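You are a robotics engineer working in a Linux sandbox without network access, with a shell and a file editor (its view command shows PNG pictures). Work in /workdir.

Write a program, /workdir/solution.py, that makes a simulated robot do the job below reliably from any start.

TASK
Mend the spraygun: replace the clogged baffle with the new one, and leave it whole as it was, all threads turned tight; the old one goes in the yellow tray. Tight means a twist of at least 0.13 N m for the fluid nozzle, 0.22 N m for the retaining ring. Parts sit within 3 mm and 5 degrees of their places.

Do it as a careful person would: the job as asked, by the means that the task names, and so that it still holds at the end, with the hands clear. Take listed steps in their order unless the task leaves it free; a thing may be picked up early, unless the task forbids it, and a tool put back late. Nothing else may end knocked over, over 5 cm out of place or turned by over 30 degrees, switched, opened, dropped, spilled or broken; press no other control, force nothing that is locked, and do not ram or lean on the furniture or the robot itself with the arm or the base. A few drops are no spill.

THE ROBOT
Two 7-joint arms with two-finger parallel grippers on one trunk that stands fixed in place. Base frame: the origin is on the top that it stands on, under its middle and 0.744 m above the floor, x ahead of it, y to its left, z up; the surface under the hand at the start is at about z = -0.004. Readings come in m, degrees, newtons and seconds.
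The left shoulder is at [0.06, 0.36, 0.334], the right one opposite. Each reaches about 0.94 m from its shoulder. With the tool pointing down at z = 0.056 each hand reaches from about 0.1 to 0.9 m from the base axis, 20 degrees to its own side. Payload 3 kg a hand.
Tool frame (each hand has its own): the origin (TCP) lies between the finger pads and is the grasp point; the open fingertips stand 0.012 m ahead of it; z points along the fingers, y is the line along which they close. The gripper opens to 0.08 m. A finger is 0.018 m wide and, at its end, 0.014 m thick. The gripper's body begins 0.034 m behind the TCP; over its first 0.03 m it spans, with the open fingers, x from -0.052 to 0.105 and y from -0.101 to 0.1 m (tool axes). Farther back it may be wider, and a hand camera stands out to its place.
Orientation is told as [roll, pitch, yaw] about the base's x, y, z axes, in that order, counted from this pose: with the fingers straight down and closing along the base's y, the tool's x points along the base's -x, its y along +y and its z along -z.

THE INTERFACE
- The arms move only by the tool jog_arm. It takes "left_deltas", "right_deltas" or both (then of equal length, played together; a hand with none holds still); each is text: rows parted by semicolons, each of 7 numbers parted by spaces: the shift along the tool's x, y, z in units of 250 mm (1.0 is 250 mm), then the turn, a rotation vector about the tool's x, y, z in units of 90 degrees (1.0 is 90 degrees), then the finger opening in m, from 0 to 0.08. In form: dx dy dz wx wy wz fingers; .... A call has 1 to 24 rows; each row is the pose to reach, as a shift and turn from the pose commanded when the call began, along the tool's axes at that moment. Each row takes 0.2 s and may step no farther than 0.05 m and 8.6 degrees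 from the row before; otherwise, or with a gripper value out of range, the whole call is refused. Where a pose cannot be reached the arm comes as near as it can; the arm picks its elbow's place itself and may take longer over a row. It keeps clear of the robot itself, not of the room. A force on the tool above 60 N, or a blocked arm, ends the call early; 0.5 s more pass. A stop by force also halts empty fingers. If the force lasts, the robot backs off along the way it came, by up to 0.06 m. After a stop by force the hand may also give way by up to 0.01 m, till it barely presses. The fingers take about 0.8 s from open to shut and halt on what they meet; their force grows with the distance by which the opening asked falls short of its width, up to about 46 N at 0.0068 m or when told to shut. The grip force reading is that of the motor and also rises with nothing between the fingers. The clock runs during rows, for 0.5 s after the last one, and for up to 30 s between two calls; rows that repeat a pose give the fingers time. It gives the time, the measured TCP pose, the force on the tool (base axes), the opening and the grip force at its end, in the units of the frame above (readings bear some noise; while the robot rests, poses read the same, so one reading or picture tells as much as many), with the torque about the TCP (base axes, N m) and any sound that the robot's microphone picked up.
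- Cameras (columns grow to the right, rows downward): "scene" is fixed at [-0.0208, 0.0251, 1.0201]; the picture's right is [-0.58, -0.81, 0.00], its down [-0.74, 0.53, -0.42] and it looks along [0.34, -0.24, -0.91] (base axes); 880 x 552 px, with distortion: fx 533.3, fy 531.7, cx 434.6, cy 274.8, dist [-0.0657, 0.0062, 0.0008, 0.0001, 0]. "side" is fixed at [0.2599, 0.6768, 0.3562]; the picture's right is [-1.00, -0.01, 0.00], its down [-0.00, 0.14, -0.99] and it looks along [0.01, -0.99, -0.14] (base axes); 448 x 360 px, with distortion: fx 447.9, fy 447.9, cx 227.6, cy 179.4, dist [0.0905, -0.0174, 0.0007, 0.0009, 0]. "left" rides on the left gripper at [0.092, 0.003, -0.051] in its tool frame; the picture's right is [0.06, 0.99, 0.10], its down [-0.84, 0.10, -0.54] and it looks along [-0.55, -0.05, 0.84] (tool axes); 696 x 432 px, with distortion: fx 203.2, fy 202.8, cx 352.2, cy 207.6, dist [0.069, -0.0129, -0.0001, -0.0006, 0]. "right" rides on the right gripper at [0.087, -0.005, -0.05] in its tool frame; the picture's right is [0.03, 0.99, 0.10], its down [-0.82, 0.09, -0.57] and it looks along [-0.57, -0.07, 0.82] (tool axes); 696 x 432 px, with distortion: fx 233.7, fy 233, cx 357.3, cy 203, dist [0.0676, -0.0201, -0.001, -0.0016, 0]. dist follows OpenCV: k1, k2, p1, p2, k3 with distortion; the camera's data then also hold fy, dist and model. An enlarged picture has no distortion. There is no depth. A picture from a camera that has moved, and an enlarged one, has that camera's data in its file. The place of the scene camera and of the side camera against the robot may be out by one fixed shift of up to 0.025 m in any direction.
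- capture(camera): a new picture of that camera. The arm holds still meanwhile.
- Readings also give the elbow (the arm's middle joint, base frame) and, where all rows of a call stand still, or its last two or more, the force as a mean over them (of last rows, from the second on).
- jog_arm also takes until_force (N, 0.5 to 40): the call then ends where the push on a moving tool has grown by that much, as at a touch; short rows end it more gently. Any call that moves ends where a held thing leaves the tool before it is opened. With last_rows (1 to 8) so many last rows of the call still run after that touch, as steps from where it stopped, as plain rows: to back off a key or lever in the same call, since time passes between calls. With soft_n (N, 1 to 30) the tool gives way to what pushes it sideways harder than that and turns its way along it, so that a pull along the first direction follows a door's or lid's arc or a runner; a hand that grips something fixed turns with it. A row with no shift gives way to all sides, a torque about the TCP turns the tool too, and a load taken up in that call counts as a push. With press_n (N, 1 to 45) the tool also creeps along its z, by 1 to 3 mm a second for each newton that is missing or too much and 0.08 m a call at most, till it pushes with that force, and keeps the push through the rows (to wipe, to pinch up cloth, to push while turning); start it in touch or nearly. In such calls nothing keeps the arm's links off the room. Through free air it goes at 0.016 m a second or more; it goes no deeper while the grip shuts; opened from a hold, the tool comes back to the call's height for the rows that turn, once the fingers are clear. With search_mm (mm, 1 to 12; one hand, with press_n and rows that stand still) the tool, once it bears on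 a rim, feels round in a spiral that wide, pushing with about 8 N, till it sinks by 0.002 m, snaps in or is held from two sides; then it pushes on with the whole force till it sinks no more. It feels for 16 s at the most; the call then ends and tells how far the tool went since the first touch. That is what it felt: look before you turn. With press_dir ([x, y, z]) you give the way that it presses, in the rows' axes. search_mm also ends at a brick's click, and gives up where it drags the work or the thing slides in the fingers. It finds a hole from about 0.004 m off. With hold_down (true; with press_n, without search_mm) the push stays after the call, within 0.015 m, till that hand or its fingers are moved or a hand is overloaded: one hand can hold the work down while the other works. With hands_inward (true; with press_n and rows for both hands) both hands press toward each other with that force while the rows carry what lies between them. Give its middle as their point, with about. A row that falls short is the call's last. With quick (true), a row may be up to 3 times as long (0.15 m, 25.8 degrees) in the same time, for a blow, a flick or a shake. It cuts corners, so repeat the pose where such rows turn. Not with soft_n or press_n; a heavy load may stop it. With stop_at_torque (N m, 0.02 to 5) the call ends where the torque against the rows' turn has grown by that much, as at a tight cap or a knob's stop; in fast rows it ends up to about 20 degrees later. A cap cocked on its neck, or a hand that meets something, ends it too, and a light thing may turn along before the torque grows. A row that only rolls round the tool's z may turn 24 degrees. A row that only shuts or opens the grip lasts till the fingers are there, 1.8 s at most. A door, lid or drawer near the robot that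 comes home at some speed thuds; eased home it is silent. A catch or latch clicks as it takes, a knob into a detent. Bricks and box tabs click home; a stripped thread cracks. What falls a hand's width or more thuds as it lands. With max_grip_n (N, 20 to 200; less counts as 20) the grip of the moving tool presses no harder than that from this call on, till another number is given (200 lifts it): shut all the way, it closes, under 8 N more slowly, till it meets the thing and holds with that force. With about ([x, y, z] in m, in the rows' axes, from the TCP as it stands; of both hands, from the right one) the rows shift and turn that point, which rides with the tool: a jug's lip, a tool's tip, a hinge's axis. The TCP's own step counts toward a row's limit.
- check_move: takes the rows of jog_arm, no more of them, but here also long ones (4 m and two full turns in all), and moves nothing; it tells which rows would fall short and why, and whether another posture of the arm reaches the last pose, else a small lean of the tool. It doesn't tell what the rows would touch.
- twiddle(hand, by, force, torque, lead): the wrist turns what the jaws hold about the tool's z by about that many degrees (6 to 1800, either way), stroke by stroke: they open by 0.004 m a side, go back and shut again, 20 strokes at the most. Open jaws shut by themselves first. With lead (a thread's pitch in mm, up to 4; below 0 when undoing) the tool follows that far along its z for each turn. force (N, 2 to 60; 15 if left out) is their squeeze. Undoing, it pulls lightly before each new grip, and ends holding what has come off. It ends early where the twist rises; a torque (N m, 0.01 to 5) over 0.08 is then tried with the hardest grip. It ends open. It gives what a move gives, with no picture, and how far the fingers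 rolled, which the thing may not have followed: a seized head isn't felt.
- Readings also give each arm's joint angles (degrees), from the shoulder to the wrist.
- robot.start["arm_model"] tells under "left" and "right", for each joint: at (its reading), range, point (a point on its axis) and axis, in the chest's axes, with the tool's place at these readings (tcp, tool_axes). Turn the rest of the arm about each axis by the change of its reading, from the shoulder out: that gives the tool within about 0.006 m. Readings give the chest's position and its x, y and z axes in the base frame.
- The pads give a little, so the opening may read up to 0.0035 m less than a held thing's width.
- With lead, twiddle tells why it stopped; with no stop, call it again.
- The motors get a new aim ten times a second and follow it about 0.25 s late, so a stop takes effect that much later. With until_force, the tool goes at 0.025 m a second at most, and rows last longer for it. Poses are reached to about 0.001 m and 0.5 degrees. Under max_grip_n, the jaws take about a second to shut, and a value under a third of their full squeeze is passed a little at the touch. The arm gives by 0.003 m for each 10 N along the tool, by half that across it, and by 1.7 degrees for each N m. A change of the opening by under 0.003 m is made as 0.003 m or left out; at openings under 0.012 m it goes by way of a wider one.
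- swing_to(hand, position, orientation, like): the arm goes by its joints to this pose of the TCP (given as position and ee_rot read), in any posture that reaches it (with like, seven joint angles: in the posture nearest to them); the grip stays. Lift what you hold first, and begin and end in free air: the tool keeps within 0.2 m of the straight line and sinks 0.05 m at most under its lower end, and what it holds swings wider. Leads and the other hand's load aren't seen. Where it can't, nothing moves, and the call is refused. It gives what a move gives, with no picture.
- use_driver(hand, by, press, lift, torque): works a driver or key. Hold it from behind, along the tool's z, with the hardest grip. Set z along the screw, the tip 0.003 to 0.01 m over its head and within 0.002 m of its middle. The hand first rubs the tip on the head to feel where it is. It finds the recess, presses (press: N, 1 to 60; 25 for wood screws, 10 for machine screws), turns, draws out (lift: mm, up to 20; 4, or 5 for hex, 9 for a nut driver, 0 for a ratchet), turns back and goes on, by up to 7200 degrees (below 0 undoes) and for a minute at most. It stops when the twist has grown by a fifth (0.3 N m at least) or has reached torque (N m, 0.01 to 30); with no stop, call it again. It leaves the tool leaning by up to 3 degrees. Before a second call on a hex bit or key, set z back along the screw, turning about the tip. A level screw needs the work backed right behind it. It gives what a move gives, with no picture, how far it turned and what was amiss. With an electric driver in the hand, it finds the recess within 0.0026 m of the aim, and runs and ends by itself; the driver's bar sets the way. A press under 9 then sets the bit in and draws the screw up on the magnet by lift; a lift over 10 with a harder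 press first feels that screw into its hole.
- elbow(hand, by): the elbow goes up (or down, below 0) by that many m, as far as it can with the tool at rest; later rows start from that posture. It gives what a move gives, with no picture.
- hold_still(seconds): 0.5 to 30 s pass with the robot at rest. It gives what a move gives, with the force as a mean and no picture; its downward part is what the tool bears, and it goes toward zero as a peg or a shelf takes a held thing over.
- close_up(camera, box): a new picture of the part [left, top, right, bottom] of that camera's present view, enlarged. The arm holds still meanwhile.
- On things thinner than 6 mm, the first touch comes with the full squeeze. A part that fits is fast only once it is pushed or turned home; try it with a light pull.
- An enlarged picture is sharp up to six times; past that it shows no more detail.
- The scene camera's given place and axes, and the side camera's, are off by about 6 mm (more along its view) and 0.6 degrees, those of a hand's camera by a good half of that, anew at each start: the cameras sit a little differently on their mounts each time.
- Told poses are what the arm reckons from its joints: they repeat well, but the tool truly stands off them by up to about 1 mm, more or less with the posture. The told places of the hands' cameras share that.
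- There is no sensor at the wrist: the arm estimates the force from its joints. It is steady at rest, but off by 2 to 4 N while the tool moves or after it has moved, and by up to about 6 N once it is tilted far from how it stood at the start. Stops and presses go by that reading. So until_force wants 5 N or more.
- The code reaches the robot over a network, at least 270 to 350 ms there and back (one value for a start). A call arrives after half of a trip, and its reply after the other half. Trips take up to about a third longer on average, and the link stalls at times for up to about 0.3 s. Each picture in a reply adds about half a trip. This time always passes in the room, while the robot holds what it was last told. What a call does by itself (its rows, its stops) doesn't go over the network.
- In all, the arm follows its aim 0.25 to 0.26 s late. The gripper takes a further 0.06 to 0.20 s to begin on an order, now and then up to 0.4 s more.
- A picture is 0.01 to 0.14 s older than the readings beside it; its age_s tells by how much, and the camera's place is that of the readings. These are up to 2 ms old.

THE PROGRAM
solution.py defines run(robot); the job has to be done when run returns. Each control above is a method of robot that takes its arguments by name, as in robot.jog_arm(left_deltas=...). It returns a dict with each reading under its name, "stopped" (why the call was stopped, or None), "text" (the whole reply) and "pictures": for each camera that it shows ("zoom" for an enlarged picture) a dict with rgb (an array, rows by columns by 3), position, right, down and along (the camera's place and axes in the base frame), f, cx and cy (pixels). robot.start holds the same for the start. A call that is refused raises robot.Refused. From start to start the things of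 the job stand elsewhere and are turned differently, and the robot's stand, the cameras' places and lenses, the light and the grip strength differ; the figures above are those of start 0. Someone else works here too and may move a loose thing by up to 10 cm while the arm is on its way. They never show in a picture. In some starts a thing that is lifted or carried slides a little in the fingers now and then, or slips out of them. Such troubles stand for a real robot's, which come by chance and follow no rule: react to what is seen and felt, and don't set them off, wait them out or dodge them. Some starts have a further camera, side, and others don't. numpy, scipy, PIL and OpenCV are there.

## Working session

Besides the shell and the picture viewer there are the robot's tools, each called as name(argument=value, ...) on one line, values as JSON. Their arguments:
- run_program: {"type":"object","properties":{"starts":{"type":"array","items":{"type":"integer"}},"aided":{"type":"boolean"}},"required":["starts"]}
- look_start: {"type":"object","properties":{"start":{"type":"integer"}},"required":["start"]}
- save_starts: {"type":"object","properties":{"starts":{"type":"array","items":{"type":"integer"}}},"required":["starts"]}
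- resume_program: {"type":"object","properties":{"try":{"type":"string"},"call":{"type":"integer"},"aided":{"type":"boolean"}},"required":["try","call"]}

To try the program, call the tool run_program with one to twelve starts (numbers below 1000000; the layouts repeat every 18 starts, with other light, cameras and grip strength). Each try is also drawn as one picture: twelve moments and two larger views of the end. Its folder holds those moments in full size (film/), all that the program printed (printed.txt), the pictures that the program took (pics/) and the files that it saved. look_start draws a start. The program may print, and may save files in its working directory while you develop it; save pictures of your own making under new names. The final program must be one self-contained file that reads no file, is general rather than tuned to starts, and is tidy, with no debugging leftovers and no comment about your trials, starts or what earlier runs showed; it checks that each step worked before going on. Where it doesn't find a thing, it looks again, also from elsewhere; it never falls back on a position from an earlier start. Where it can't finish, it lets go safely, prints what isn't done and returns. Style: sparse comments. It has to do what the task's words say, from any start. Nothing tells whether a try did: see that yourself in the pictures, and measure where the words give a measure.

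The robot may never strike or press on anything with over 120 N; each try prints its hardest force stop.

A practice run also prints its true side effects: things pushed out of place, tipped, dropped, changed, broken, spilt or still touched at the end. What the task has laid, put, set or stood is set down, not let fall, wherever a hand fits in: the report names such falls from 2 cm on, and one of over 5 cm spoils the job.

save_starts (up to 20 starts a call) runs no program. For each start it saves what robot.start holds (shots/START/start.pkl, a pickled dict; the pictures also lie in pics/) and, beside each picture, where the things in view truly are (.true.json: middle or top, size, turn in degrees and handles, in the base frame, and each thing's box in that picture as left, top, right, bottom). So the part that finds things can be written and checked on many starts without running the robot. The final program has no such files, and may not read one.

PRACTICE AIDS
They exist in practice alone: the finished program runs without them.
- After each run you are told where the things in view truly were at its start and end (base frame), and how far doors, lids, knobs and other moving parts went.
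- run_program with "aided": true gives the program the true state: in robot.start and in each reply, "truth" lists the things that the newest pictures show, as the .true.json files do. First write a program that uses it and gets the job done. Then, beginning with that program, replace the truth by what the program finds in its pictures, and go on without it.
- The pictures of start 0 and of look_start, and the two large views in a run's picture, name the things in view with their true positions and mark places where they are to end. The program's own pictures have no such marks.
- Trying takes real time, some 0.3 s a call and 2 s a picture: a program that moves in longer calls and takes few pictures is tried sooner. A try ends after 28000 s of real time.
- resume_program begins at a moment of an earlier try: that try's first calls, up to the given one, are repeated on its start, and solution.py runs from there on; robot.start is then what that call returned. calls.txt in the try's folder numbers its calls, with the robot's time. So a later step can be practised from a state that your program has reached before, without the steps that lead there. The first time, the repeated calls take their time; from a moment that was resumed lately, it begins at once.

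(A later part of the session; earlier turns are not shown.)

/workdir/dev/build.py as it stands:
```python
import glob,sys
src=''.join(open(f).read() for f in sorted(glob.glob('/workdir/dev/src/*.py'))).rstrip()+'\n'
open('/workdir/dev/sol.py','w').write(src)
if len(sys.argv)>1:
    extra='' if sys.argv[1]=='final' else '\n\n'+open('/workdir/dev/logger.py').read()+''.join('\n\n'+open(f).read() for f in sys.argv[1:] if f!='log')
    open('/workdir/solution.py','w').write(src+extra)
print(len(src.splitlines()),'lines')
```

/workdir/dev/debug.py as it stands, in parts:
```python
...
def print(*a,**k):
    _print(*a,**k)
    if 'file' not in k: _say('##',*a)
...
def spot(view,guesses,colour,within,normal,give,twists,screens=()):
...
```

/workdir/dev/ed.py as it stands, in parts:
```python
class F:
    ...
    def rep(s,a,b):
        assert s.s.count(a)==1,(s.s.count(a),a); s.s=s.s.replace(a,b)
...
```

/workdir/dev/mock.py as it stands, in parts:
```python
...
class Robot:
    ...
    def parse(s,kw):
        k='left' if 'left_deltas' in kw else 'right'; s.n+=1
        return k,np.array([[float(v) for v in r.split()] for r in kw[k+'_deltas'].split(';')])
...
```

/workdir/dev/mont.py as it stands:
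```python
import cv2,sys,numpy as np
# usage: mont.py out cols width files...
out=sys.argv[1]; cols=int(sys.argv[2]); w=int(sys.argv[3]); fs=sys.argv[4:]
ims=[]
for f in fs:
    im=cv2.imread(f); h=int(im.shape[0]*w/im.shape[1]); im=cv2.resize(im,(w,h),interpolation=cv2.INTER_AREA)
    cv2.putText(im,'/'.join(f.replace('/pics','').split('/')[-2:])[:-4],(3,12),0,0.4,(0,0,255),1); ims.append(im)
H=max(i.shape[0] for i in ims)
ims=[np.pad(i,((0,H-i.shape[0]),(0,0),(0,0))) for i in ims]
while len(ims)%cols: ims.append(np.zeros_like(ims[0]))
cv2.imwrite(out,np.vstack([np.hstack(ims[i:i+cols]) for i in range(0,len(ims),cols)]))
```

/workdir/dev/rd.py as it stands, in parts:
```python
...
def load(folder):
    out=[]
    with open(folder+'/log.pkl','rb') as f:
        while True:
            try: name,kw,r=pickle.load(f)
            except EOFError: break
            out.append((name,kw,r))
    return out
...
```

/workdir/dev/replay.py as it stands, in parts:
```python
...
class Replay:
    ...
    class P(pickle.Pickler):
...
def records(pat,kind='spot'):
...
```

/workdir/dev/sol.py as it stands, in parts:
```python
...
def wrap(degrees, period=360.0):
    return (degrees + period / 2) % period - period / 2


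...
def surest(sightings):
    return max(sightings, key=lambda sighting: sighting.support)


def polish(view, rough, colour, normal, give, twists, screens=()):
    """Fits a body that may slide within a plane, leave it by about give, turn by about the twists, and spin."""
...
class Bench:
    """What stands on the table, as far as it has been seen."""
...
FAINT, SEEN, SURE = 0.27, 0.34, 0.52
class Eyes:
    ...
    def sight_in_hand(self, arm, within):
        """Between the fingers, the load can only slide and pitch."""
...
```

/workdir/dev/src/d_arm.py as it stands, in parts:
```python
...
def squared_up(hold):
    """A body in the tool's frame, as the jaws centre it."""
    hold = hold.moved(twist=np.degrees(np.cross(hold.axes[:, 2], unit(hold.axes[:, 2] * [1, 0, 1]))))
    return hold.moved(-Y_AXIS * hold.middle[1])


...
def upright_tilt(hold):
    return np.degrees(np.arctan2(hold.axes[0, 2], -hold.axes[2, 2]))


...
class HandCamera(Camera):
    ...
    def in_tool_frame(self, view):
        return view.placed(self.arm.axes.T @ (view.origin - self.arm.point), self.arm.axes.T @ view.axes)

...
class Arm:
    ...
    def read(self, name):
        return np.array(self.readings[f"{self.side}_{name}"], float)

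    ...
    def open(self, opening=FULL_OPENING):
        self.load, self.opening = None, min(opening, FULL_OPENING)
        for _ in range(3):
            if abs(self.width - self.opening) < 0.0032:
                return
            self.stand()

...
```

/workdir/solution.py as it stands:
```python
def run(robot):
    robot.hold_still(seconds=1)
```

```bash
cd /workdir && sed -n 295,470p dev/src/g_job.py; cat dev/logger.py dev/debug.py; cat dev/mk.sh; wc dev/mock.py
```

```text
    def __init__(self, eyes, part, leans, cost=0):
        super().__init__(eyes, part, cost)
        self.leans = leans

    def pose(self, hold, point, yaw, tilt):
        held = in_frame(hold, 0, tool_axes(make_pose(point, yaw, tilt)).T)
        return make_pose(point - [*held.middle[:2], held.bottom], yaw, tilt)

    def expected(self, held):
        return held


class OnItsSide(Lying):
    """The part lies with its top toward a side from which a leaning hand can take it, to stand it up."""

    def __init__(self, eyes, part, cost):
        super().__init__(eyes, part, (90, -90, 75, -75, 105, -105, 50, -50, 40, -40), cost)
        self.open_sides = lru_cache(self.open_sides)

    def open_sides(self, *point):
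        hands = self.eyes.hands
        ways = [self.way(make_pose(point + UP * 0.014, *angles)) for angles in grid(YAWS, [min(TILTS), max(TILTS)])]
        return np.array([bearing(-tool_axes(way[0])[:, 2]) for arm in hands.arms
                         for _, way in hands.ranked(arm, ways, FULL_OPENING / 2, [self.part], point, len(ways))])

    def ways(self, arm, hold):
        self.leans = sorted(self.leans, key=lambda lean: (abs(lean) != 90, abs(wrap(upright_tilt(hold) + lean))))
        for point, ways in super().ways(arm, hold):
            tops = [bearing(tool_axes(way[0]) @ hold.axes[:, 2]) for way in ways]
            yield point, [way for way, top in zip(ways, tops) if np.any(np.abs(wrap(self.open_sides(*point) - top)) < 8)]


class InTray(Place):
    def points(self, arm):
        if self.bench.tray is None:
            self.eyes.find_tray()
        tray = self.bench.tray
        return [self.bench.floor(tray.centre + tray.axes[:, 0] * shift) for shift in (0, -0.025, 0.025)]

    def confirm(self, arm, point):
        bench, tray = self.bench, self.bench.tray
        seen = bench.find_tray([self.eyes.capture(arm.camera)], point)
        if not seen or level_gap(bench.tray.centre, tray.centre) > 0.02:
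            self.eyes.find_tray()
        else:
            bench.tray = tray

    def holds(self, body):
        return self.bench.in_tray(body.middle, 0.008) and body.bottom < self.bench.table + 0.012


class InRest(Place):
    """The nozzle stands with its stem in the hole of another thing."""

    leans, depth, slack = (0, -8, 8, -16, 16), 0.01, 0.003

    def __init__(self, eyes, rest, cost=0):
        super().__init__(eyes, eyes.bench.nozzle, cost)
        self.rest = rest

    def neighbours(self):
        return [self.rest]

    def points(self, arm):
        body = self.rest.body
        return [body.on_axis(body.shape.high)] if body and body.lean < 10 and not self.bench.on_gun(body) else []

    def confirm(self, arm, point):
        if not self.eyes.look_at(self.rest, arm):
            self.rest.body = None

    def holds(self, body):
        bench = self.bench
        return not bench.on_gun(body) and (self.rest is bench.new or bench.new not in bench.stacked(self.part))


class OnGun(Place):
    leans, slack = (0,), 0.0018

    def __init__(self, eyes, part, cost=0):
        super().__init__(eyes, part, cost)
        self.start = (part.thread.length if part.thread else 0) * self.bench.scale * MM
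        top = max([NECK_SHAPE.high] + [other.seat + other.shape.high for other in self.neighbours() if other is not part])
        self.depth = (top - part.seat) * self.bench.scale * MM - self.start

    def neighbours(self):
        return self.bench.fitted()

    def points(self, arm):
        return [self.bench.seat(self.part, arm.gun).on_axis(self.part.foot) + UP * self.start] if arm.gun else []

    def yaws(self, hold, tilt):
        if self.part is not self.bench.cap:
            return YAWS
        yaw = self.bench.head.body.yaw - bearing(tool_axes(make_pose(UP, 0, tilt)) @ hold.axes[:, 0])
        return [yaw]

    def way(self, pose):
        return way_to(pose, max(self.depth + 0.02, 0.05), 0.015)

    def confirm(self, arm, point):
        pass

    def holds(self, body):
        off = body.origin - self.bench.seat(self.part, self.eyes.hands.working.gun).origin
        turned = abs(self.bench.cap_turn(body)) * (self.part is self.bench.cap)
        return np.hypot(*off[:2]) < 0.0025 and -0.002 < off[2] < self.start + 0.002 and body.lean < 6 and turned < 3


# ---------------------------------------------------------------- the job

CAP_OVER_RING = 13.0
Grasp = namedtuple("Grasp", "cost arm way short")
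Setting = namedtuple("Setting", "cost way place point")


class Job:
    ATTEMPTS = 9

    def __init__(self, robot):
        self.troubles = (Trouble, robot.Refused)
        self.bench = Bench()
        self.hands = Hands(robot, self.bench)
        self.eyes = Eyes(robot, self.bench, self.hands)

    def opening(self, part, anyhow=False):
        return 2 * part.body.reach + 0.006 if anyhow else part.width * self.bench.scale * MM + 0.013

    def grasp(self, part, yaw, tilt, short=0.0):
        """The way in to a grip on a part; a leaning hand may stop short of its middle."""
        body, axes = part.body, tool_axes(make_pose(UP, yaw, tilt))
        slant = np.arccos(np.clip(axes[:, 2] @ body.axes[:, 2], -1, 1))
        tip = CAP_OVER_RING if part is self.bench.cap and self.bench.ring in self.bench.fitted() else part.tip
        pad = body.on_axis(tip) + body.axes[:, 2] * PAD_HALF * (1 + 0.25 * abs(np.sin(2 * slant)))
        if body.lean > 50 and part is not self.bench.nozzle:
            pad = body.on_axis(min(6 if body.lean > 135 else 14, part.shape.high / 2))
        if self.bench.on_gun(body):
            return OnGun(self.eyes, part).way(make_pose(pad - PAD_MIDDLE * axes[:, 2], yaw, tilt))
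        lowest = PAD_HALF * np.abs(axes[2]).sum()
        pad[2] = max(pad[2], self.bench.floor(pad)[2] + lowest + 0.0022)
        pad -= short * unit(axes[:, 2].round(6) * [1, 1, 0])
        return way_to(make_pose(pad - PAD_MIDDLE * axes[:, 2], yaw, tilt), 0.016, 0.05)

    def grasps(self, part, tilts, anyhow=False):
        """The grips on a part, the cheapest first. Where room is short, the most hopeful ones are varied finely."""
        body, hands = part.body, self.hands
        aligned = 15 < body.lean < 165 and not anyhow
        yaws = [bearing(body.axes[:, 2]) + side for side in (0, 180)] if aligned else YAWS
        arms = [arm for arm in hands.arms if arm.gun or not self.bench.on_gun(body)]

        def rated(arm, angles, short=0.0, **options):
            ways = [self.grasp(part, yaw, tilt, short) for yaw, tilt in angles]
            ways = hands.ranked(arm, ways, self.opening(part, anyhow), self.bench.stacked(part), body.middle, **options)
            return [Grasp(cost + hands.switching(arm) + short / MM * 6, arm, way, short) for cost, way in ways]

        grasps = [grasp for arm in arms for grasp in rated(arm, grid(yaws, tilts))]
        if all(grasp.cost > EASY for grasp in grasps):
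            changes = grid([0] if aligned else [-5, 0, 5], [-7, -5, -2.5, 0, 3, 6] if len(tilts) > 1 else [0])
            for arm in arms:
                hopeful = rated(arm, grid(yaws, tilts), each=4, least=-0.018 if anyhow else -0.012)[:8]
                angles = [grasp.way[0][3:] + change for grasp in hopeful for change in changes]
                grasps += [grasp for short in (0, 0.004, 0.008)[:2 + anyhow] for grasp in rated(arm, angles, short)]
        return sorted(grasps, key=lambda grasp: grasp.cost)

    def setting(self, arm, hold, place):
        """The cheapest way to set a held part down at a place."""
        best = Setting(np.inf, None, place, None)
        skip = [place.part] + place.neighbours()
        for rank, (point, ways) in enumerate(place.ways(arm, hold)):
            for cost, way in self.hands.ranked(arm, ways, self.opening(place.part), skip, point, 1):
                tilt = way[0][4]
                cost += place.cost + 15 * rank + 4 * abs(wrap(tilt - upright_tilt(hold), 90)) + 12 * max(0, abs(tilt) - 50)
                if cost < best.cost:
                    best = Setting(cost, way, place, point)
        return best

import pickle as _pickle, traceback as _tb
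_CAP=800
class _Logged:
    def __init__(s,robot):
        s._r=robot; s.start=robot.start; s.Refused=robot.Refused; s.n=0; s.f=open('log.pkl','wb'); s._put('start',{},robot.start)
    def _put(s,name,kw,r):
        if isinstance(r,dict):
            r=dict(r); r['pictures']={c:{**p,'rgb':cv2.imencode('.png',p['rgb'])[1]} for c,p in r.get('pictures',{}).items()}
        _pickle.dump((name,kw,r),s.f); s.f.flush()
    def note(s,tag,**kw): s._put('note',kw,tag)
    def __getattr__(s,name):
        def call(**kw):
            s.n+=1
            if s.n>_CAP or __import__('time').process_time()>600: raise RuntimeError('debug cap')
            try: r=getattr(s._r,name)(**kw)
            except s.Refused as e:
                s._put(name,kw,'REFUSED '+str(e)); print('REFUSED',name,e); raise
            s._put(name,kw,r); s.last=r; return r
        return call
_run=globals().get('run')
def run(robot):
    _run(_Logged(robot))
import time as _time, os as _os
np.set_printoptions(precision=1,suppress=True,linewidth=200)
_os.makedirs('fit',exist_ok=True)
_dbg=open('debug.txt','w'); _R=[None]
def _say(*a): print('[%d]'%_R[0].n,*a,file=_dbg,flush=True)
_print=print
def print(*a,**k):
    _print(*a,**k)
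    if 'file' not in k: _say('##',*a)
_spot=spot
def spot(view,guesses,colour,within,normal,give,twists,screens=()):
    t=_time.process_time(); r=_spot(view,guesses,colour,within,normal,give,twists,screens); b=r.body
    name={id(RING_SHAPE):'ring',id(CAP_SHAPE):'cap',id(NOZZLE_SHAPE):'nozzle',id(BAFFLE_SHAPE):'baffle',id(BLOCK_SHAPE):'block'}.get(id(b.shape),'head')
    import sys; who=sys._getframe(1).f_code.co_name
    _say(who,name,'sup %.2f'%r.support,'o',b.origin*1000,'d',(b.origin-guesses[0].origin)*1000,'lean %.1f yaw %.1f s %.3f rng %.2f n %d t %.1f'%(upright_tilt(b) if 'hand' in who else b.lean,b.yaw,b.scale,view.range_to(b.middle),len(guesses),_time.process_time()-t))
    e=r.edges; im=np.clip(e.view.rgb,0,255).astype(np.uint8)[...,::-1]; k=400/im.shape[0]
    im=cv2.resize(im,(400,400),interpolation=cv2.INTER_CUBIC); uv,n=e.of_body(b,screens)
    if len(uv):
        for p,q in zip((uv+.5)*k-.5,e.across(uv,n,np.linspace(-1,1,5)).max(1)): cv2.circle(im,(int(p[0]*16),int(p[1]*16)),8,(0,255,0) if q>.4 else (0,0,255),-1,cv2.LINE_AA,4)
    cv2.putText(im,'%.2f'%r.support,(3,395),0,0.6,(255,0,255),2)
    cv2.imwrite('fit/%04d_%s_%s.jpg'%(_R[0].n,name,who.split('_')[-1]),im)
    _R[0].note('spot',name=name,who=who,support=r.support,body=(b.origin,b.axes,b.scale),cam=(view.origin,view.axes,view.grey),guess=(guesses[0].origin,guesses[0].axes))
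    return r
def _trace(cls,name,fmt):
    f=getattr(cls,name)
    def g(self,*a,**k):
        t=_time.process_time(); r=f(self,*a,**k)
        m=fmt(self,a,k,r)
        if m is not None: _say(name,*m,*(['t %.1f'%(_time.process_time()-t)] if _time.process_time()-t>1 else []))
        return r
    setattr(cls,name,g)
_P=lambda p:np.r_[p[:3]*1000,p[3:]]
_trace(Arm,'twiddle',lambda s,a,k,r:(s.side,k,r,s.point*1000,'w %.1f'%(s.width*1000)))
_trace(Arm,'shut',lambda s,a,k,r:(s.side,'w %.1f'%(r*1000),s.read('grip_force'),s.point*1000))
_trace(Arm,'feel',lambda s,a,k,r:(s.side,'TOUCH',(s.point-a[0][:3])*1000,s.read('force')) if r else None)
_trace(Job,'lower',lambda s,a,k,r:(type(a[1]).__name__,r,'off',(a[0].point-a[2][:3])*1000,_P(a[2])))
_trace(Job,'reach_for',lambda s,a,k,r:(a[0].name,r.arm.side,round(r.cost),r.short,_P(r.way[-1]),r.arm.joints))
_trace(Eyes,'measure_head',lambda s,a,k,r:(a[0].side,len(a[1]),r and (r.origin*1000,round(r.yaw,1),round(r.scale,3)),_P(a[0].camera.correction)))
_trace(Eyes,'take_stock',lambda s,a,k,r:('table %.1f gun %.1f'%(s.bench.table*1000,s.bench.gun.yaw),_P(s.cameras[0].correction),'easel',[(e.centre*1000,round(bearing(e.axes[:,0]))) for e in s.bench.easel[1:]]))
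_trace(Bench,'find_tray',lambda s,a,k,r:(r,r and (s.tray.centre*1000,round(bearing(s.tray.axes[:,0])))))
_trace(Hands,'travel',lambda s,a,k,r:None if r else ('FAILED',a[0].side,_P(s.failures[-1][1]),_R[0].last['text'][:200] if 'short' in _R[0].last['text'] else 'model'))
_trace(Arm,'can_follow',lambda s,a,k,r:None if r else (s.side,_P(a[0][-1]),len(a[0]),_R[0].last['text'].split('(',1)[-1][:80]))
_trace(Job,'carry',lambda s,a,k,r:(type(r.place).__name__,round(r.cost),_P(r.way[-1])))
_trace(Eyes,'look_in_hand',lambda s,a,k,r:('=> o',a[0].load.hold.origin*1000,'lean %.1f'%upright_tilt(a[0].load.hold)))
def run(robot):
    _R[0]=_Logged(robot); _run(_R[0]); _say('cpu',_time.process_time())
_trace(Job,'fetch',lambda s,a,k,r:(a[0].name,))
#!/bin/bash
# usage: mk.sh script "list" [args]  -> runs on two cpus
export OMP_NUM_THREADS=1 OPENBLAS_NUM_THREADS=1; cd /workdir/dev; python3 build.py >/dev/null
s=$1; l=$2; shift; shift
timeout 560 python3 $s "list($l)[0::2]" "$@" > /tmp/m0.txt 2>&1 &
timeout 560 python3 $s "list($l)[1::2]" "$@" > /tmp/m1.txt 2>&1; wait; cat /tmp/m0.txt /tmp/m1.txt
 105  419 6980 dev/mock.py
```

```bash
cd /workdir/dev && cat mock.py ed.py && python3 - <<'E'
from ed import F
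with F('g') as f:
    f.rep("""        for within in (0.01, 0.028):
            seen = self.sight_in_hand(arm, within)
            if seen.support > SEEN:""","""        for within, least in ((0.01, SEEN), (0.028, CLEAR)):
            seen = self.sight_in_hand(arm, within)
            if seen.support > least:""")
    f.rep("FAINT, SEEN, SURE = 0.27, 0.34, 0.52","FAINT, SEEN, CLEAR, SURE = 0.27, 0.34, 0.42, 0.52")
E
cd /workdir; grep -h "sight_in_hand\|look_in_hand" runs/031_start*/debug.txt | grep " sup " | awk '{print $3,$5}' | sort | awk '{a[$1]=a[$1]" "$2} END{for(k in a)print k,a[k]}'
```

```text
import sys,json,glob,pickle,time; sys.path.insert(0,'/workdir/dev')
import sol; from sol import *
np.set_printoptions(precision=3,suppress=True,linewidth=220)
def things(n):
    T={}
    for f in glob.glob(f'/workdir/shots/{n}/pics/*.true.json')+glob.glob(f'/workdir/shots/{(n+18)%36}/pics/*.true.json'):
        for t in json.load(open(f))['things']:
            if t['name']!='yellow tray' or 'top' in t: T.setdefault(t['name'],t)
    if len({'leaflet','baffle','air cap','yellow tray','retaining ring'}-set(T)):
        for k,t in pickle.load(open('/workdir/dev/truths.pkl','rb'))[n%18].items(): T.setdefault(k,t)
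    return T
class Robot:
    class Refused(Exception): pass
    def __init__(s,n):
        s.start=pickle.load(open(f'/workdir/shots/{n}/start.pkl','rb')); s.n=0; s.checks=0; s.trace=[]
        s.ch={k:Chain(s.start['arm_model'][k],np.array(s.start['chest position']),g) for k,g in(('left',1),('right',-1))}
        s.q={k:np.array(s.start[k+'_joint angles']) for k in s.ch}; s.w={k:.08 for k in s.ch}; s.gf={k:0 for k in s.ch}
        s.p={k:s.ch[k].forward(s.q[k])[2:] for k in s.ch}; s.held=None; s.true={}
    def reply(s,stopped=None,**kw):
        r=dict(stopped=stopped,**kw)
        for k in s.ch:
            r.update({k+'_position':s.p[k][0],k+'_ee_rot':Rotation.from_matrix(s.p[k][1]@FINGERS_DOWN).as_euler('xyz',degrees=True),k+'_joint angles':s.q[k],k+'_grip_width':s.w[k],k+'_grip_force':s.gf[k]})
        return r
    def parse(s,kw):
        k='left' if 'left_deltas' in kw else 'right'; s.n+=1
        return k,np.array([[float(v) for v in r.split()] for r in kw[k+'_deltas'].split(';')])
    def topose(s,k,r):
        p,A=s.p[k]; p=p+A@r[:3]*.25; A=A@turn(r[3:6]*90)
        return make_pose(p,bearing(A[:,1])-90,np.degrees(np.arctan2(A[2,0],-A[2,2])))
    def check_move(s,**kw):
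        k,R=s.parse(kw); R=np.vstack([R[0]*0,R]); s.checks+=1
        P=[s.topose(k,a+(b-a)*t) for a,b in zip(R,R[1:]) for t in np.linspace(0,1,2+int(np.abs(b-a).max()*8))[1:]]
        return dict(text='every row is in reach' if max(t.miss for t in s.ch[k].trace(s.q[k],P))<.001 else 'short')
    def grab(s,k):
        p,A=s.p[k]; c=[q for q,b in s.true.items() if q.width and np.linalg.norm(b.middle-p)<.03]
        q=min(c,key=lambda q:abs(q.width*s.scale*MM+.013-s.w[k])); s.held=(k,q,in_frame(s.true[q],p,A)); s.w[k]=q.width*s.scale*MM; s.gf[k]=30; s.picks+=1
    def jog_arm(s,until_force=None,**kw):
        k,R=s.parse(kw); stopped=None
        if R[-1,6]==0 and not s.gf[k]: s.grab(k)
        elif R[-1,6]>0:
            s.w[k]=R[-1,6]; s.gf[k]=0
            if s.held and s.held[0]==k: s.release(s.held[1]); s.held=None
        for P in [s.topose(k,r) for r in R]:
            t=s.ch[k].trace(s.q[k],[P,P])[-1]; s.q[k]=t.q; s.p[k]=(P[:3],tool_axes(P)); s.trace.append((k,P,t))
            if t.miss>.001: print('  LIMIT',k,P,t.q.round())
            if s.held and s.held[0]==k:
                _,q,h=s.held; b=s.true[q]=Body(h.shape,P[:3]+tool_axes(P)@h.origin,tool_axes(P)@h.axes,h.scale)
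                if until_force and s.stop_z is not None and P[2]<s.stop_z: stopped='force'; break
                if s.drops.get(s.picks) is not None:
                    s.true[q]=s.drops.pop(s.picks)(q); s.held=None; s.w[k]=0; s.gf[k]=1; stopped='the held thing left the tool'; break
        return s.reply(stopped)
    def release(s,q):
        b=s.true[q]
        if b.lean<45: s.true[q]=Place(s.job.eyes,q).expected(b)
        else: s.true[q]=min(s.job.bench.lies(q,b.middle),key=lambda o:-o.axes[:,2]@b.axes[:,2])
    def swing_to(s,hand,position,orientation,like):
        s.n+=1; s.log.append('^'*bool(s.held)); s.q[hand]=np.array(like); s.p[hand]=(np.array(position),Rotation.from_euler('xyz',orientation,degrees=True).as_matrix()@FINGERS_DOWN); return s.reply()
    def twiddle(s,hand,by,**kw):
        s.n+=1
        if by<0: s.grab(hand); return s.reply('come off')
        for q in s.job.bench.fitted(): s.true[q]=s.job.bench.seat(q)
        return s.reply('torque')
def make(n,jitter=0,seed=0):
    R=Robot(n); J=R.job=Job(R); B=J.bench; T=things(n); rng=np.random.default_rng(seed); R.picks=0; R.drops={}; R.stop_z=None
    tz=T['baffle']['foot_top_z'][0]; s=R.scale=(T['retaining ring']['foot_top_z'][1]-tz)/.154*1.005
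    B.table,B.scale=tz,s; o=[*T['air cap']['centre'][:2],tz+.137*s]; A=turn(UP*T['air cap']['yaw'])
    B.head.body=Body(B.head.shape,o,A,s); B.gun=Body(NECK_SHAPE,o,A,s)
    for a in J.hands.arms: a.gun=None if n%18==10 and a.side=='left' else Body(NECK_SHAPE,o,scale=s)
    for q in (B.old,B.nozzle,B.cap,B.ring): q.body=B.seat(q)
    B.new.body=Body(BAFFLE_SHAPE,[*(T['baffle']['centre'][:2]+rng.normal(0,1,2)*jitter),tz],scale=s)
    B.block.body=Body(BLOCK_SHAPE,[*(B.gun.origin+A@[-.163,.11,0])[:2],tz+.014*s],A,s)
    t=T['yellow tray']; B.tray=Solid([*t['top'][:2],tz+.012],TRAY_SIZE/2,turn(UP*t['yaw']),.012,wall=.006)
    L=T['leaflet']; ax=turn(UP*L['yaw']); w=L['size'][0]; origin=np.array([*L['centre'][:2],tz])-ax@[0,.23*w,0]
    B.set_easel(origin,ax,w)
    B.tins=[Solid.post([*(B.gun.origin+A@[-.38,.37,0])[:2],tz],.075,.14)]
    P=plan_grid(B.gun.origin,.3,.3,tz)[::8,::8].reshape(-1,3); E=J.eyes
    E.spots=P[(np.linalg.norm((P-o)[:,:2],axis=1)<.3)&(np.min([q.distance(P) for q in B.solids()+MAST+FOOTPLATES],0)>.03)&~np.array([B.in_tray(p) for p in P])]
    R.true={q:q.body for q in B.parts+[B.block]}
    def see(part,point,within): b=R.true[part]; return Sighting(.7*(np.linalg.norm(b.middle-point)<within+.01),b,None)
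    E.sight_loose=lambda cam,part,point,within:see(part,point,within)
    E.sight_on_gun=lambda arm,part:see(part,B.seat(part).middle,.01)
    E.look_in_hand=lambda arm:None
    E.capture=lambda c:None
    B.find_tray=lambda *a:True
    B.likely_places=lambda part,views:[(1,R.true[part].middle,0)]
    OnTable.confirm=lambda *a:None
    E.take_stock=lambda:E.survey(LOOKOUTS[0])
    J.hands.choose_postures(); low=J.lower
    def lower(arm,place,pose):
        R.stop_z=pose[2]+.0005; r=low(arm,place,pose); R.stop_z=None; R.log.append('>%s(%d,%d)'%(type(place).__name__+(place.rest.name[:3] if hasattr(place,'rest') else ''),*pose[3:])); return r
    J.lower=lower; R.log=[]
    rf=J.reach_for
    def reach(part,*a):
        r=rf(part,*a); R.log.append(' %s:%s(%d,%d)'%(part.name.split()[part in(B.ring,B.cap,B.nozzle)][:3],r.arm.side[0]+'*'*bool(r.short),*r.way[-1][3:])); return r
    J.reach_for=reach
    return R,J,B
def play(R,J):
    said=[]; sol.print=lambda *a:said.append(str(a[0])); sol.Job=lambda r:J
    t=time.process_time(); sol.run(R); sol.Job=type(J)
    said=[x for x in said if not x.startswith(('done','not done'))]
    return not any(x.startswith('stopped') for x in said),list(dict.fromkeys(said)),time.process_time()-t
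if __name__=='__main__':
    for n in eval(sys.argv[1]):
        R,J,B=make(n); ok,said,t=play(R,J)
        print(n,'OK' if ok else 'FAIL','calls',R.n,R.checks,'fails',len(J.hands.failures),'cpu %.0f'%t,''.join(R.log),said[:2],flush=True)
class F:
    def __init__(s,n):
        import glob; s.p=glob.glob('/workdir/dev/src/%s_*.py'%n)[0]; s.s=open(s.p).read()
    def __enter__(s): return s
    def __exit__(s,t,*a):
        if t is None: open(s.p,'w').write(s.s)
    def rep(s,a,b):
        assert s.s.count(a)==1,(s.s.count(a),a); s.s=s.s.replace(a,b)
    def sub(s,a,b,new):
        assert s.s.count(a)==1,(s.s.count(a),a); i=s.s.index(a); j=s.s.index(b,i+1); s.s=s.s[:i]+new+s.s[j:]
cap  0.10 0.10 0.13 0.17 0.18 0.19 0.20 0.23 0.24 0.25 0.26 0.27 0.28 0.29 0.29 0.29 0.29 0.30 0.31 0.34 0.36 0.39 0.39 0.40 0.53 0.55 0.60 0.62 0.63 0.63 0.64 0.64 0.64 0.65 0.65 0.65 0.65 0.65 0.66 0.66 0.66 0.67 0.67 0.67 0.67 0.67 0.68 0.68 0.68 0.68 0.68 0.68 0.68 0.68 0.68 0.69 0.70 0.71
ring  0.55 0.57 0.57 0.58 0.58 0.58 0.58 0.58 0.59 0.59 0.59 0.59 0.59 0.59 0.59 0.59 0.60 0.60 0.60 0.60 0.60 0.60 0.61 0.61 0.61 0.62 0.63 0.63 0.64 0.64 0.64 0.64 0.64
baffle  0.15 0.16 0.29 0.40 0.40 0.41 0.45 0.49 0.49 0.53 0.55 0.56 0.56 0.56 0.57 0.57 0.57 0.58 0.58 0.58 0.58 0.59 0.60 0.60 0.61 0.61 0.61 0.61 0.62 0.62 0.62 0.62 0.62 0.63 0.63 0.64 0.65 0.65 0.65 0.65 0.67 0.67 0.67 0.69 0.71 0.72 0.76
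nozzle  0.43 0.45 0.47 0.48 0.49 0.49 0.51 0.51 0.52 0.52 0.53 0.53 0.53 0.53 0.53 0.53 0.53 0.53 0.53 0.54 0.54 0.54 0.54 0.54 0.55 0.55 0.55 0.55 0.55 0.56 0.56 0.56 0.56 0.56 0.56 0.56 0.57 0.57 0.57 0.57 0.57 0.57 0.57 0.57 0.58 0.58 0.58 0.58 0.58 0.58 0.59 0.59 0.59 0.59 0.59 0.59 0.59 0.59 0.61 0.61 0.61 0.63
```

```bash
cd /workdir && dev/mk.sh mock.py "range(18)" | grep -v LIMIT | cut -c1-200
```

```text
0 OK calls 180 38 fails 0 cpu 11  rin:l(-104,0)>OnTable(-60,0) cap:l(-104,0)>OnTable(-120,0) noz:l(-104,0)>InRestnoz(-75,0) clo:l(-104,0)>InTray(-135,0) new:l(-119,-25)>OnGun(-104,-25) noz:l(-75,0)>On
2 OK calls 180 38 fails 0 cpu 12  rin:l(-105,0)>OnTable(-74,0) cap:l(-105,0)>OnTable(-75,0) noz:l(-105,0)>InRestnoz(-90,0) clo:l(-105,0)>InTray(-119,0) new:l*(-170,-26)>OnGun(-104,-26) noz:l(-90,0)>On
4 OK calls 186 40 fails 0 cpu 11  rin:l(-120,0)>OnTable(-105,0) cap:l(-120,0)>OnTable(-105,0) noz:r(45,0)>InRestnoz(150,0) clo:r(104,10)>InTray(59,9) new:r(45,10)>OnGun(104,9) noz:r(120,10)>OnGun(105,
6 OK calls 224 47 fails 0 cpu 23  rin:l(-119,0)>OnTable(-105,0) cap:l(-119,0)>OnTable(-105,0) new:l*(-174,-28)>Elsewhere(-150,-28) noz:l(-119,0)>InRestnew(-105,0) clo:r(135,-10)>InTray(90,-9) noz:r(75
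8 OK calls 182 39 fails 0 cpu 16  rin:l(-105,0)>OnTable(-90,0) cap:l(-105,0)>OnTable(-150,0) noz:l(-105,0)>InRestnoz(-89,0) clo:l(-105,0)>InTray(-120,0) new:l(-270,20)>OnGun(-105,20) noz:l(-90,0)>OnGu
10 OK calls 211 44 fails 0 cpu 17  rin:r(75,0)>OnTable(105,0) cap:r(105,10)>OnTable(90,9) noz:r(75,0)>InRestnew(150,0) clo:r(90,10)>InTray(74,9) noz:r(180,-10)>InRestclo(150,-10) new:r(165,-10)>OnGun(
12 OK calls 193 45 fails 1 cpu 44  rin:l(-119,0)>OnTable(-105,0) cap:l(-119,10)>OnTable(-119,10) noz:r(120,0)>InRestnoz(135,0) clo:r(119,20)>InTray(90,19) new:r(44,10)>OnGun(120,10) noz:r(135,0)>OnGun
14 OK calls 188 40 fails 0 cpu 18  rin:r(105,0)>OnTable(119,0) cap:r(105,0)>OnTable(120,0) noz:r(105,0)>InRestnoz(105,0) clo:l(-104,-10)>InTray(-104,-10) new:l(-40,-5)>OnGun(-105,-4) noz:l(-75,0)>OnGu
16 OK calls 180 38 fails 0 cpu 12  rin:l(-105,0)>OnTable(-75,0) cap:l(-105,0)>OnTable(-59,0) noz:l(-105,0)>InRestnoz(-75,0) clo:l(-104,-10)>InTray(-135,-9) new:l(0,0)>OnGun(-105,0) noz:l(-75,0)>OnGun(
1 OK calls 199 41 fails 0 cpu 13  rin:l(-135,0)>OnTable(-120,0) cap:l(-135,0)>OnTable(-119,0) noz:l(-135,0)>InRestnew(-150,0) clo:l(-135,0)>InTray(-120,0) noz:l(-150,0)>InRestclo(-120,0) new:l(-75,0)>
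3 OK calls 180 38 fails 0 cpu 16  rin:l(-105,0)>OnTable(-59,0) cap:l(-105,0)>OnTable(-29,0) noz:l(-105,0)>InRestnoz(-75,0) clo:l(-104,-10)>InTray(-104,-9) new:l(-120,10)>OnGun(-105,10) noz:l(-75,0)>On
5 OK calls 231 49 fails 0 cpu 28  rin:r(90,0)>OnTable(104,0) cap:r(90,0)>OnTable(120,0) new:r*(-5,-28)>Elsewhere(89,-28) noz:r(90,0)>InRestnew(105,0) clo:l(-104,-10)>InTray(-75,-10) noz:l(-75,10)>InRe
7 OK calls 178 37 fails 0 cpu 16  rin:l(-105,0)>OnTable(-135,0) cap:l(-105,0)>OnTable(-30,0) noz:l(-105,0)>InRestnoz(-30,0) clo:l(-104,-10)>InTray(-165,-9) new:l(-105,-18)>OnGun(-105,-17) noz:l(-30,0)
9 OK calls 186 40 fails 0 cpu 20  rin:r(120,0)>OnTable(105,0) cap:r(119,-10)>OnTable(150,-9) noz:r(120,0)>InRestnoz(120,0) clo:r(120,20)>InTray(105,19) new:r(180,0)>OnGun(120,0) noz:r(120,0)>OnGun(120
11 OK calls 203 43 fails 0 cpu 10  rin:l(-104,0)>OnTable(-89,0) cap:l(-104,0)>OnTable(-75,0) noz:l(-104,0)>InRestnew(-104,0) clo:l(-104,0)>InTray(-75,0) noz:l(-104,0)>InRestclo(-75,0) new:l(29,0)>OnGu
13 OK calls 194 41 fails 0 cpu 17  rin:l(-120,0)>OnTable(-105,0) cap:l(-120,0)>OnTable(-165,0) noz:r(120,0)>InRestnoz(240,0) clo:r(120,10)>InTray(59,9) new:l(-260,10)>OnGun(-134,10) noz:r(60,0)>OnGun(
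15 OK calls 192 41 fails 0 cpu 15  rin:l(-120,0)>OnTable(-75,0) cap:l(-120,0)>OnTable(-150,0) noz:r(119,0)>InRestnoz(120,0) clo:l(-120,-10)>InTray(-119,-10) new:l(-225,-18)>OnGun(-119,-18) noz:r(120,0
17 OK calls 187 42 fails 0 cpu 9  rin:l(-104,0)>OnTable(-120,0) cap:l(-104,0)>OnTable(-60,0) noz:l(-104,0)>InRestnoz(-74,0) clo:l(-104,0)>InTray(-59,0) new:l(-14,-10)>OnGun(-104,-9) noz:l(-75,0)>OnGun
```

```bash
cd /workdir && grep -n "CLEAR" dev/src/g_job.py && for d in runs/031_start*; do grep -H "look_in_hand" $d/debug.txt | grep " sup " | awk '$5<0.45' | cut -c1-150; done | awk -F: '{c[$1]++; if(c[$1]<=5)print}'; ls runs | tail -5; df -h /workdir | tail -1; python3 dev/build.py dev/debug.py
```

```text
3:FAINT, SEEN, CLEAR, SURE = 0.27, 0.34, 0.42, 0.52
172:        for within, least in ((0.01, SEEN), (0.028, CLEAR)):
runs/031_start0/debug.txt:[213] look_in_hand baffle sup 0.41 o [ 5.3 -0.  18.6] d [-0.5 -0.   2.7] lean -40.1 yaw 95.9 s 1.009 rng 0.10 n 21 t 0.3
runs/031_start0/debug.txt:[216] look_in_hand baffle sup 0.16 o [ 5.   0.1 15.4] d [-0.8 -0.2  0.5] lean -28.0 yaw 98.0 s 1.009 rng 0.10 n 21 t 0.3
runs/031_start0/debug.txt:[241] look_in_hand nozzle sup 0.43 o [-18.5  -1.   -3.5] d [-0.3 -1.6  0.4] lean 128.5 yaw -175.3 s 1.009 rng 0.11 n 21 t 0.
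runs/031_start17/debug.txt:[285] look_in_hand cap sup 0.28 o [ 7.1 12.  15.3] d [-0.2 12.  -2.1] lean -43.5 yaw -84.3 s 1.046 rng 0.11 n 21 t 0.7
runs/031_start17/debug.txt:[288] look_in_hand cap sup 0.26 o [ 8.5  4.8 12.8] d [ 1.1  4.8 -4.7] lean -37.1 yaw -84.5 s 1.046 rng 0.10 n 21 t 0.7
runs/031_start17/debug.txt:[300] look_in_hand cap sup 0.29 o [11.9  6.7 10.1] d [ 4.5  6.7 -7.4] lean -39.9 yaw -86.5 s 1.046 rng 0.10 n 21 t 0.7
runs/031_start17/debug.txt:[303] look_in_hand cap sup 0.29 o [ 2.9 -1.6 19.1] d [-4.5 -1.6  1.6] lean -31.0 yaw -84.3 s 1.046 rng 0.11 n 21 t 0.7
runs/031_start17/debug.txt:[315] look_in_hand cap sup 0.27 o [10.4  3.6  9.5] d [ 3.   3.6 -7.9] lean -36.4 yaw -84.6 s 1.046 rng 0.10 n 21 t 0.7
runs/031_start2/debug.txt:[190] look_in_hand baffle sup 0.15 o [ 9.4 -3.5 13. ] d [ 6.7 -3.5 -3.8] lean -40.5 yaw -14.7 s 1.013 rng 0.11 n 21 t 0.3
runs/031_start3/debug.txt:[151] look_in_hand baffle sup 0.29 o [ 3.2  0.  17. ] d [-2.7  0.   2.1] lean -25.9 yaw -32.2 s 1.017 rng 0.10 n 21 t 0.3
runs/031_start3/debug.txt:[159] look_in_hand baffle sup 0.40 o [ 5.8  0.2 18.1] d [-0.1  0.2  3.2] lean -25.7 yaw -30.1 s 1.017 rng 0.10 n 21 t 0.3
runs/031_start8/debug.txt:[208] look_in_hand baffle sup 0.40 o [-4.3 -0.1 15.5] d [-1.7 -0.1  0.4] lean 9.3 yaw 78.2 s 1.103 rng 0.12 n 21 t 0.3
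031_start6
031_start8
032_start14
033_start17
034_start17
/dev/vda        252G  7.7G   74G  10% /
2204 lines
```

```bash
cd /workdir && python3 dev/mont.py pics/m.jpg 3 400 runs/031_start0/fit/0213_baffle_hand.jpg runs/031_start0/fit/0216_baffle_hand.jpg runs/031_start2/fit/0190_baffle_hand.jpg runs/031_start3/fit/0151_baffle_hand.jpg runs/031_start3/fit/0159_baffle_hand.jpg runs/031_start8/fit/0208_baffle_hand.jpg; cat /tmp/t5.py; cat dev/replay.py
```

```text
import sys,types; sys.path.insert(0,'/workdir/dev')
from replay import *; import sol; from sol import *
B=Bench(); NS=types.SimpleNamespace
for pat,ns in {'031_0':[301,248,384,161],'031_12':[311,159,161]}.items():
  for r in records(pat.replace('_','_start')):
    if r['n'] not in ns: continue
    a=r['args']; E=NS(screens=lambda p:a[7],bench=NS(lies=lambda *x:a[1]))
    s=Eyes.sight_loose(E,NS(close_up=lambda *x:a[0]),B.nozzle,UP,a[3]); print(pat,r['n'],round(s.support,2),s.body.middle.round(4),r['truth'].get('fluid nozzle',{}).get('centre'))
for r in records('031_start17'):
    if r['n'] in(285,288,300,248,251):
        a=r['args']; P=B.cap if r['n']>260 else B.nozzle; P.hold=r['prior']; arm=NS(load=P,width=.0216 if P is B.cap else .017,carried=lambda h:h,camera=NS(in_tool_frame=lambda v:v,close_up=lambda *x:a[0]))
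        for w in(.01,.028): s=Eyes.sight_in_hand(None,arm,w); print(r['n'],w,round(s.support,2),((s.body.origin-P.hold.origin)*1000).round(1),round(upright_tilt(s.body),1))
"""Replays a logged run with its own solution.py and dumps the inputs of the vision calls to data/RUN.pkl"""
import sys,types,copy,io; sys.path.insert(0,'/workdir/dev')
from rd import *
SH=['NECK_SHAPE','BAFFLE_SHAPE','NOZZLE_SHAPE','CAP_SHAPE','RING_SHAPE','BLOCK_SHAPE']
class Done(BaseException): pass
class Replay:
    class Refused(Exception): pass
    def __init__(s,folder): s.f=open(folder+'/log.pkl','rb'); s.start=dec(pickle.load(s.f)[2]); s.n=0; s.truth={}
    def __getattr__(s,name):
        def call(**kw):
            while True:
                try: n,k,r=pickle.load(s.f)
                except EOFError: raise Done
                if n!='note': break
            s.n+=1
            if n!=name: print('diverged at',s.n,n,name); raise Done
            if n=='jog_arm':
                at=s.f.tell()
                try: n2,k2,r2=pickle.load(s.f)
                except EOFError: k2={}
                if any(isinstance(v,str) and v=='0 0 0 0 0 0 0' for v in k2.values()): s.n+=1; r=dict(r2,stopped='the held thing left the tool')
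                else: s.f.seek(at)
            if s.n>int(sys.argv[3]) if len(sys.argv)>3 else 0: raise Done
            if isinstance(r,str): raise s.Refused(r)
            s.truth.update({t['name']:t for t in r.get('truth') or []})
            return dec(r)
        return call
def dump(folder):
    m=types.ModuleType('sol'); sys.modules['sol']=m
    exec(open(folder+'/solution.py').read().split('import pickle as _pickle')[0],m.__dict__); m.print=lambda *a:None
    R=Replay(folder); out=open('/workdir/data/'+folder.split('/')[-1]+'.pkl','wb'); ids={id(getattr(m,k)):k for k in SH}
    class P(pickle.Pickler):
        def persistent_id(s,o):
            if isinstance(o,np.ndarray) and o.dtype==np.uint8 and o.ndim==3: return cv2.imencode('.png',o)[1].tobytes()
            return ids.get(id(o))
    J=m.Job(R); ids[id(J.bench.head.shape)]='head'; m.Job=lambda r:J
    spot=m.spot
    def sp(*a):
        r=spot(*a); fr=sys._getframe(1); part=fr.f_locals.get('part')
        P(out).dump(dict(kind='spot',n=R.n,who=fr.f_code.co_name,part=part and part.name,args=a,support=r.support,body=r.body,prior=part and (part.body or part.hold),truth=dict(R.truth))); return r
    m.spot=sp
    sv=m.Eyes.survey
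    def survey(s,*a):
        v=sv(s,*a)
        if s.bench.ring.body or s.bench.cap.body: P(out).dump(dict(kind='survey',n=R.n,views=v,bench=s.bench,truth=dict(R.truth)))
        return v
    m.Eyes.survey=survey
    try: m.run(R)
    except Done: pass
def records(pat,kind='spot'):
    import sol; head=sol.Bench().head.shape
    class U(pickle.Unpickler):
        def persistent_load(s,k): return cv2.imdecode(np.frombuffer(k,np.uint8),1) if isinstance(k,bytes) else head if k=='head' else getattr(sol,k)
    for p in sorted(glob.glob('/workdir/data/'+pat+'.pkl')):
        f=open(p,'rb')
        while True:
            try: r=U(f).load()
            except EOFError: break
            if r['kind']==kind: yield dict(r,run=p.split('/')[-1][:-4].replace('start',''))
if __name__=='__main__':
    for n in eval(sys.argv[1]): dump('/workdir/runs/%s_start%d'%(sys.argv[2],n))
```

View /workdir/pics/m.jpg

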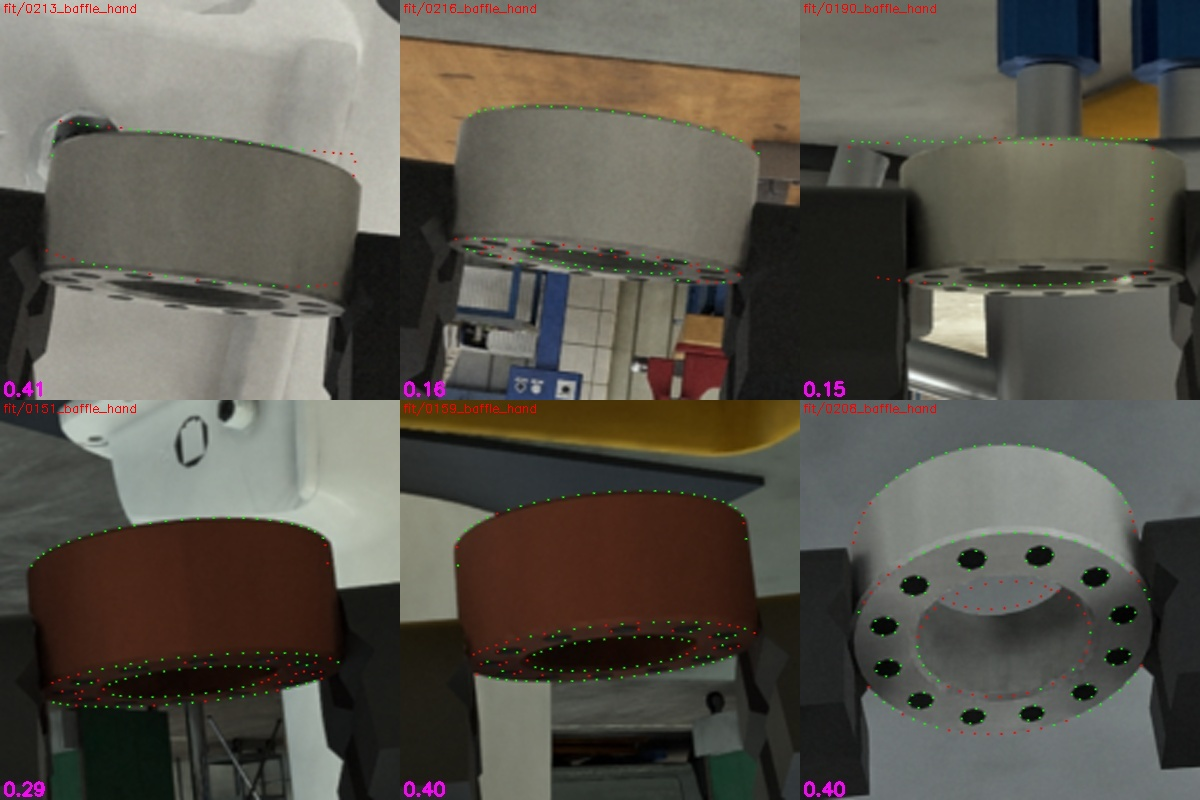

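```bash
cd /workdir/dev && python3 - <<'E'
from ed import F
with F('g') as f:
    f.rep("""        part = arm.load
        view = arm.camera.in_tool_frame(""","""        part, colour = arm.load, arm.load.colour._replace(brightness=(0, 9))
        view = arm.camera.in_tool_frame(""")
    f.rep("slid = spot(view, guesses, part.colour, within, ray,","slid = spot(view, guesses, colour, within, ray,")
    f.rep("slid = polish(view, squared_up(slid), part.colour,","slid = polish(view, squared_up(slid), colour,")
    f.rep("kept = surest([polish(view, hold, part.colour,","kept = surest([polish(view, hold, colour,")
E
cd /workdir; python3 dev/build.py dev/debug.py; ls -la data | head -40
cat > dev/t_hand.py <<'E'
import sys,types; sys.path.insert(0,'/workdir/dev')
from replay import *; import sol; from sol import *
B=Bench(); NS=types.SimpleNamespace
names={p.name:p for p in B.parts}
for n in eval(sys.argv[1]):
  out=[]
  for r in records('%s_start%d'%(sys.argv[2],n)):
    if 'hand' not in r['who']: continue
    a=r['args']; P=names[r['part']]; P.hold=r['prior']; P.hold.shape=P.shape
    w=a[7][1].centre[1]*2 if 0 else (abs(a[7][0].centre[1])-.007)*2
    arm=NS(load=P,width=w,carried=lambda h:h,camera=NS(in_tool_frame=lambda v:v,close_up=lambda *x:a[0]))
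    s=Eyes.sight_in_hand(None,arm,.01); d=(s.body.origin-P.hold.origin)*1000; dl=wrap(upright_tilt(s.body)-upright_tilt(P.hold))
    if s.support<.45 or np.abs(d).max()>1.5 or abs(dl)>4: out.append('  %d %s %.2f %s %.1f'%(r['n'],P.name,s.support,d.round(1),dl))
  print(n,*out,sep='\n',flush=True)
E
dev/mk.sh t_hand.py "[0,12,2,3,8,6]" 031
```

```text
2204 lines
total 883952
drwxr-xr-x 2 agent agent      4096 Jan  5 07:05 .
drwxr-xr-x 8 agent agent      4096 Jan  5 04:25 ..
-rw-r--r-- 1 agent agent 158102207 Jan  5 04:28 030_start0.pkl
-rw-r--r-- 1 agent agent  47995361 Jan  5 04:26 030_start1.pkl
-rw-r--r-- 1 agent agent  31570322 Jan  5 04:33 030_start10.pkl
-rw-r--r-- 1 agent agent  32283687 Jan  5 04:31 030_start11.pkl
-rw-r--r-- 1 agent agent  24650598 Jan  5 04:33 030_start13.pkl
-rw-r--r-- 1 agent agent  26234521 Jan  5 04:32 030_start15.pkl
-rw-r--r-- 1 agent agent  46021797 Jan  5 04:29 030_start2.pkl
-rw-r--r-- 1 agent agent  55322289 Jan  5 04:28 030_start5.pkl
-rw-r--r-- 1 agent agent  29439663 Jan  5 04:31 030_start6.pkl
-rw-r--r-- 1 agent agent  26473986 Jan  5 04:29 030_start7.pkl
-rw-r--r-- 1 agent agent  31269291 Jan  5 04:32 030_start8.pkl
-rw-r--r-- 1 agent agent  24749556 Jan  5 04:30 030_start9.pkl
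-rw-r--r-- 1 agent agent  58890380 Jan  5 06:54 031_start0.pkl
-rw-r--r-- 1 agent agent  28454737 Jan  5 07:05 031_start10.pkl
-rw-r--r-- 1 agent agent  55458202 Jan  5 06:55 031_start12.pkl
-rw-r--r-- 1 agent agent  32379281 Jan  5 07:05 031_start16.pkl
-rw-r--r-- 1 agent agent  38265619 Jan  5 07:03 031_start17.pkl
-rw-r--r-- 1 agent agent  79785301 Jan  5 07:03 031_start3.pkl
-rw-r--r-- 1 agent agent  44738203 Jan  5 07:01 031_start4.pkl
-rw-r--r-- 1 agent agent  33014954 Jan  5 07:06 031_start6.pkl
0
  185 clogged baffle 0.58 [-2.4  0.   2. ] 0.1
  213 new baffle 0.37 [ 0.1  0.3 -1. ] -1.4
  216 new baffle 0.17 [ 0.1 -0.2 -0.2] -0.8
  237 fluid nozzle 0.38 [0.  0.7 0.5] 0.2
  241 fluid nozzle 0.41 [-0.  -0.6 -0. ] -0.1
2
8
12
  146 fluid nozzle 0.49 [ 0.4 -0.5  3.9] 0.2
  199 clogged baffle 0.75 [-2.5  0.4  1.2] 4.2
3
  151 clogged baffle 0.24 [-2.7 -0.   2.1] -0.1
  159 clogged baffle 0.36 [-0.3  0.2  3.4] 0.2
6
  200 fluid nozzle 0.55 [-0.   0.1  1.8] 0.1
  223 fluid nozzle 0.54 [ 0.1 -0.   2.2] -0.4
  251 fluid nozzle 0.52 [-0.7  0.3  7.1] 0.2
  295 fluid nozzle 0.51 [-1.3 -0.1  6.2] 0.3
```

```bash
cd /workdir && python3 dev/build.py dev/debug.py && grep -c "_SALT" solution.py; python3 -c "import ast;ast.parse(open('solution.py').read())"
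```

```text
2204 lines
0
```

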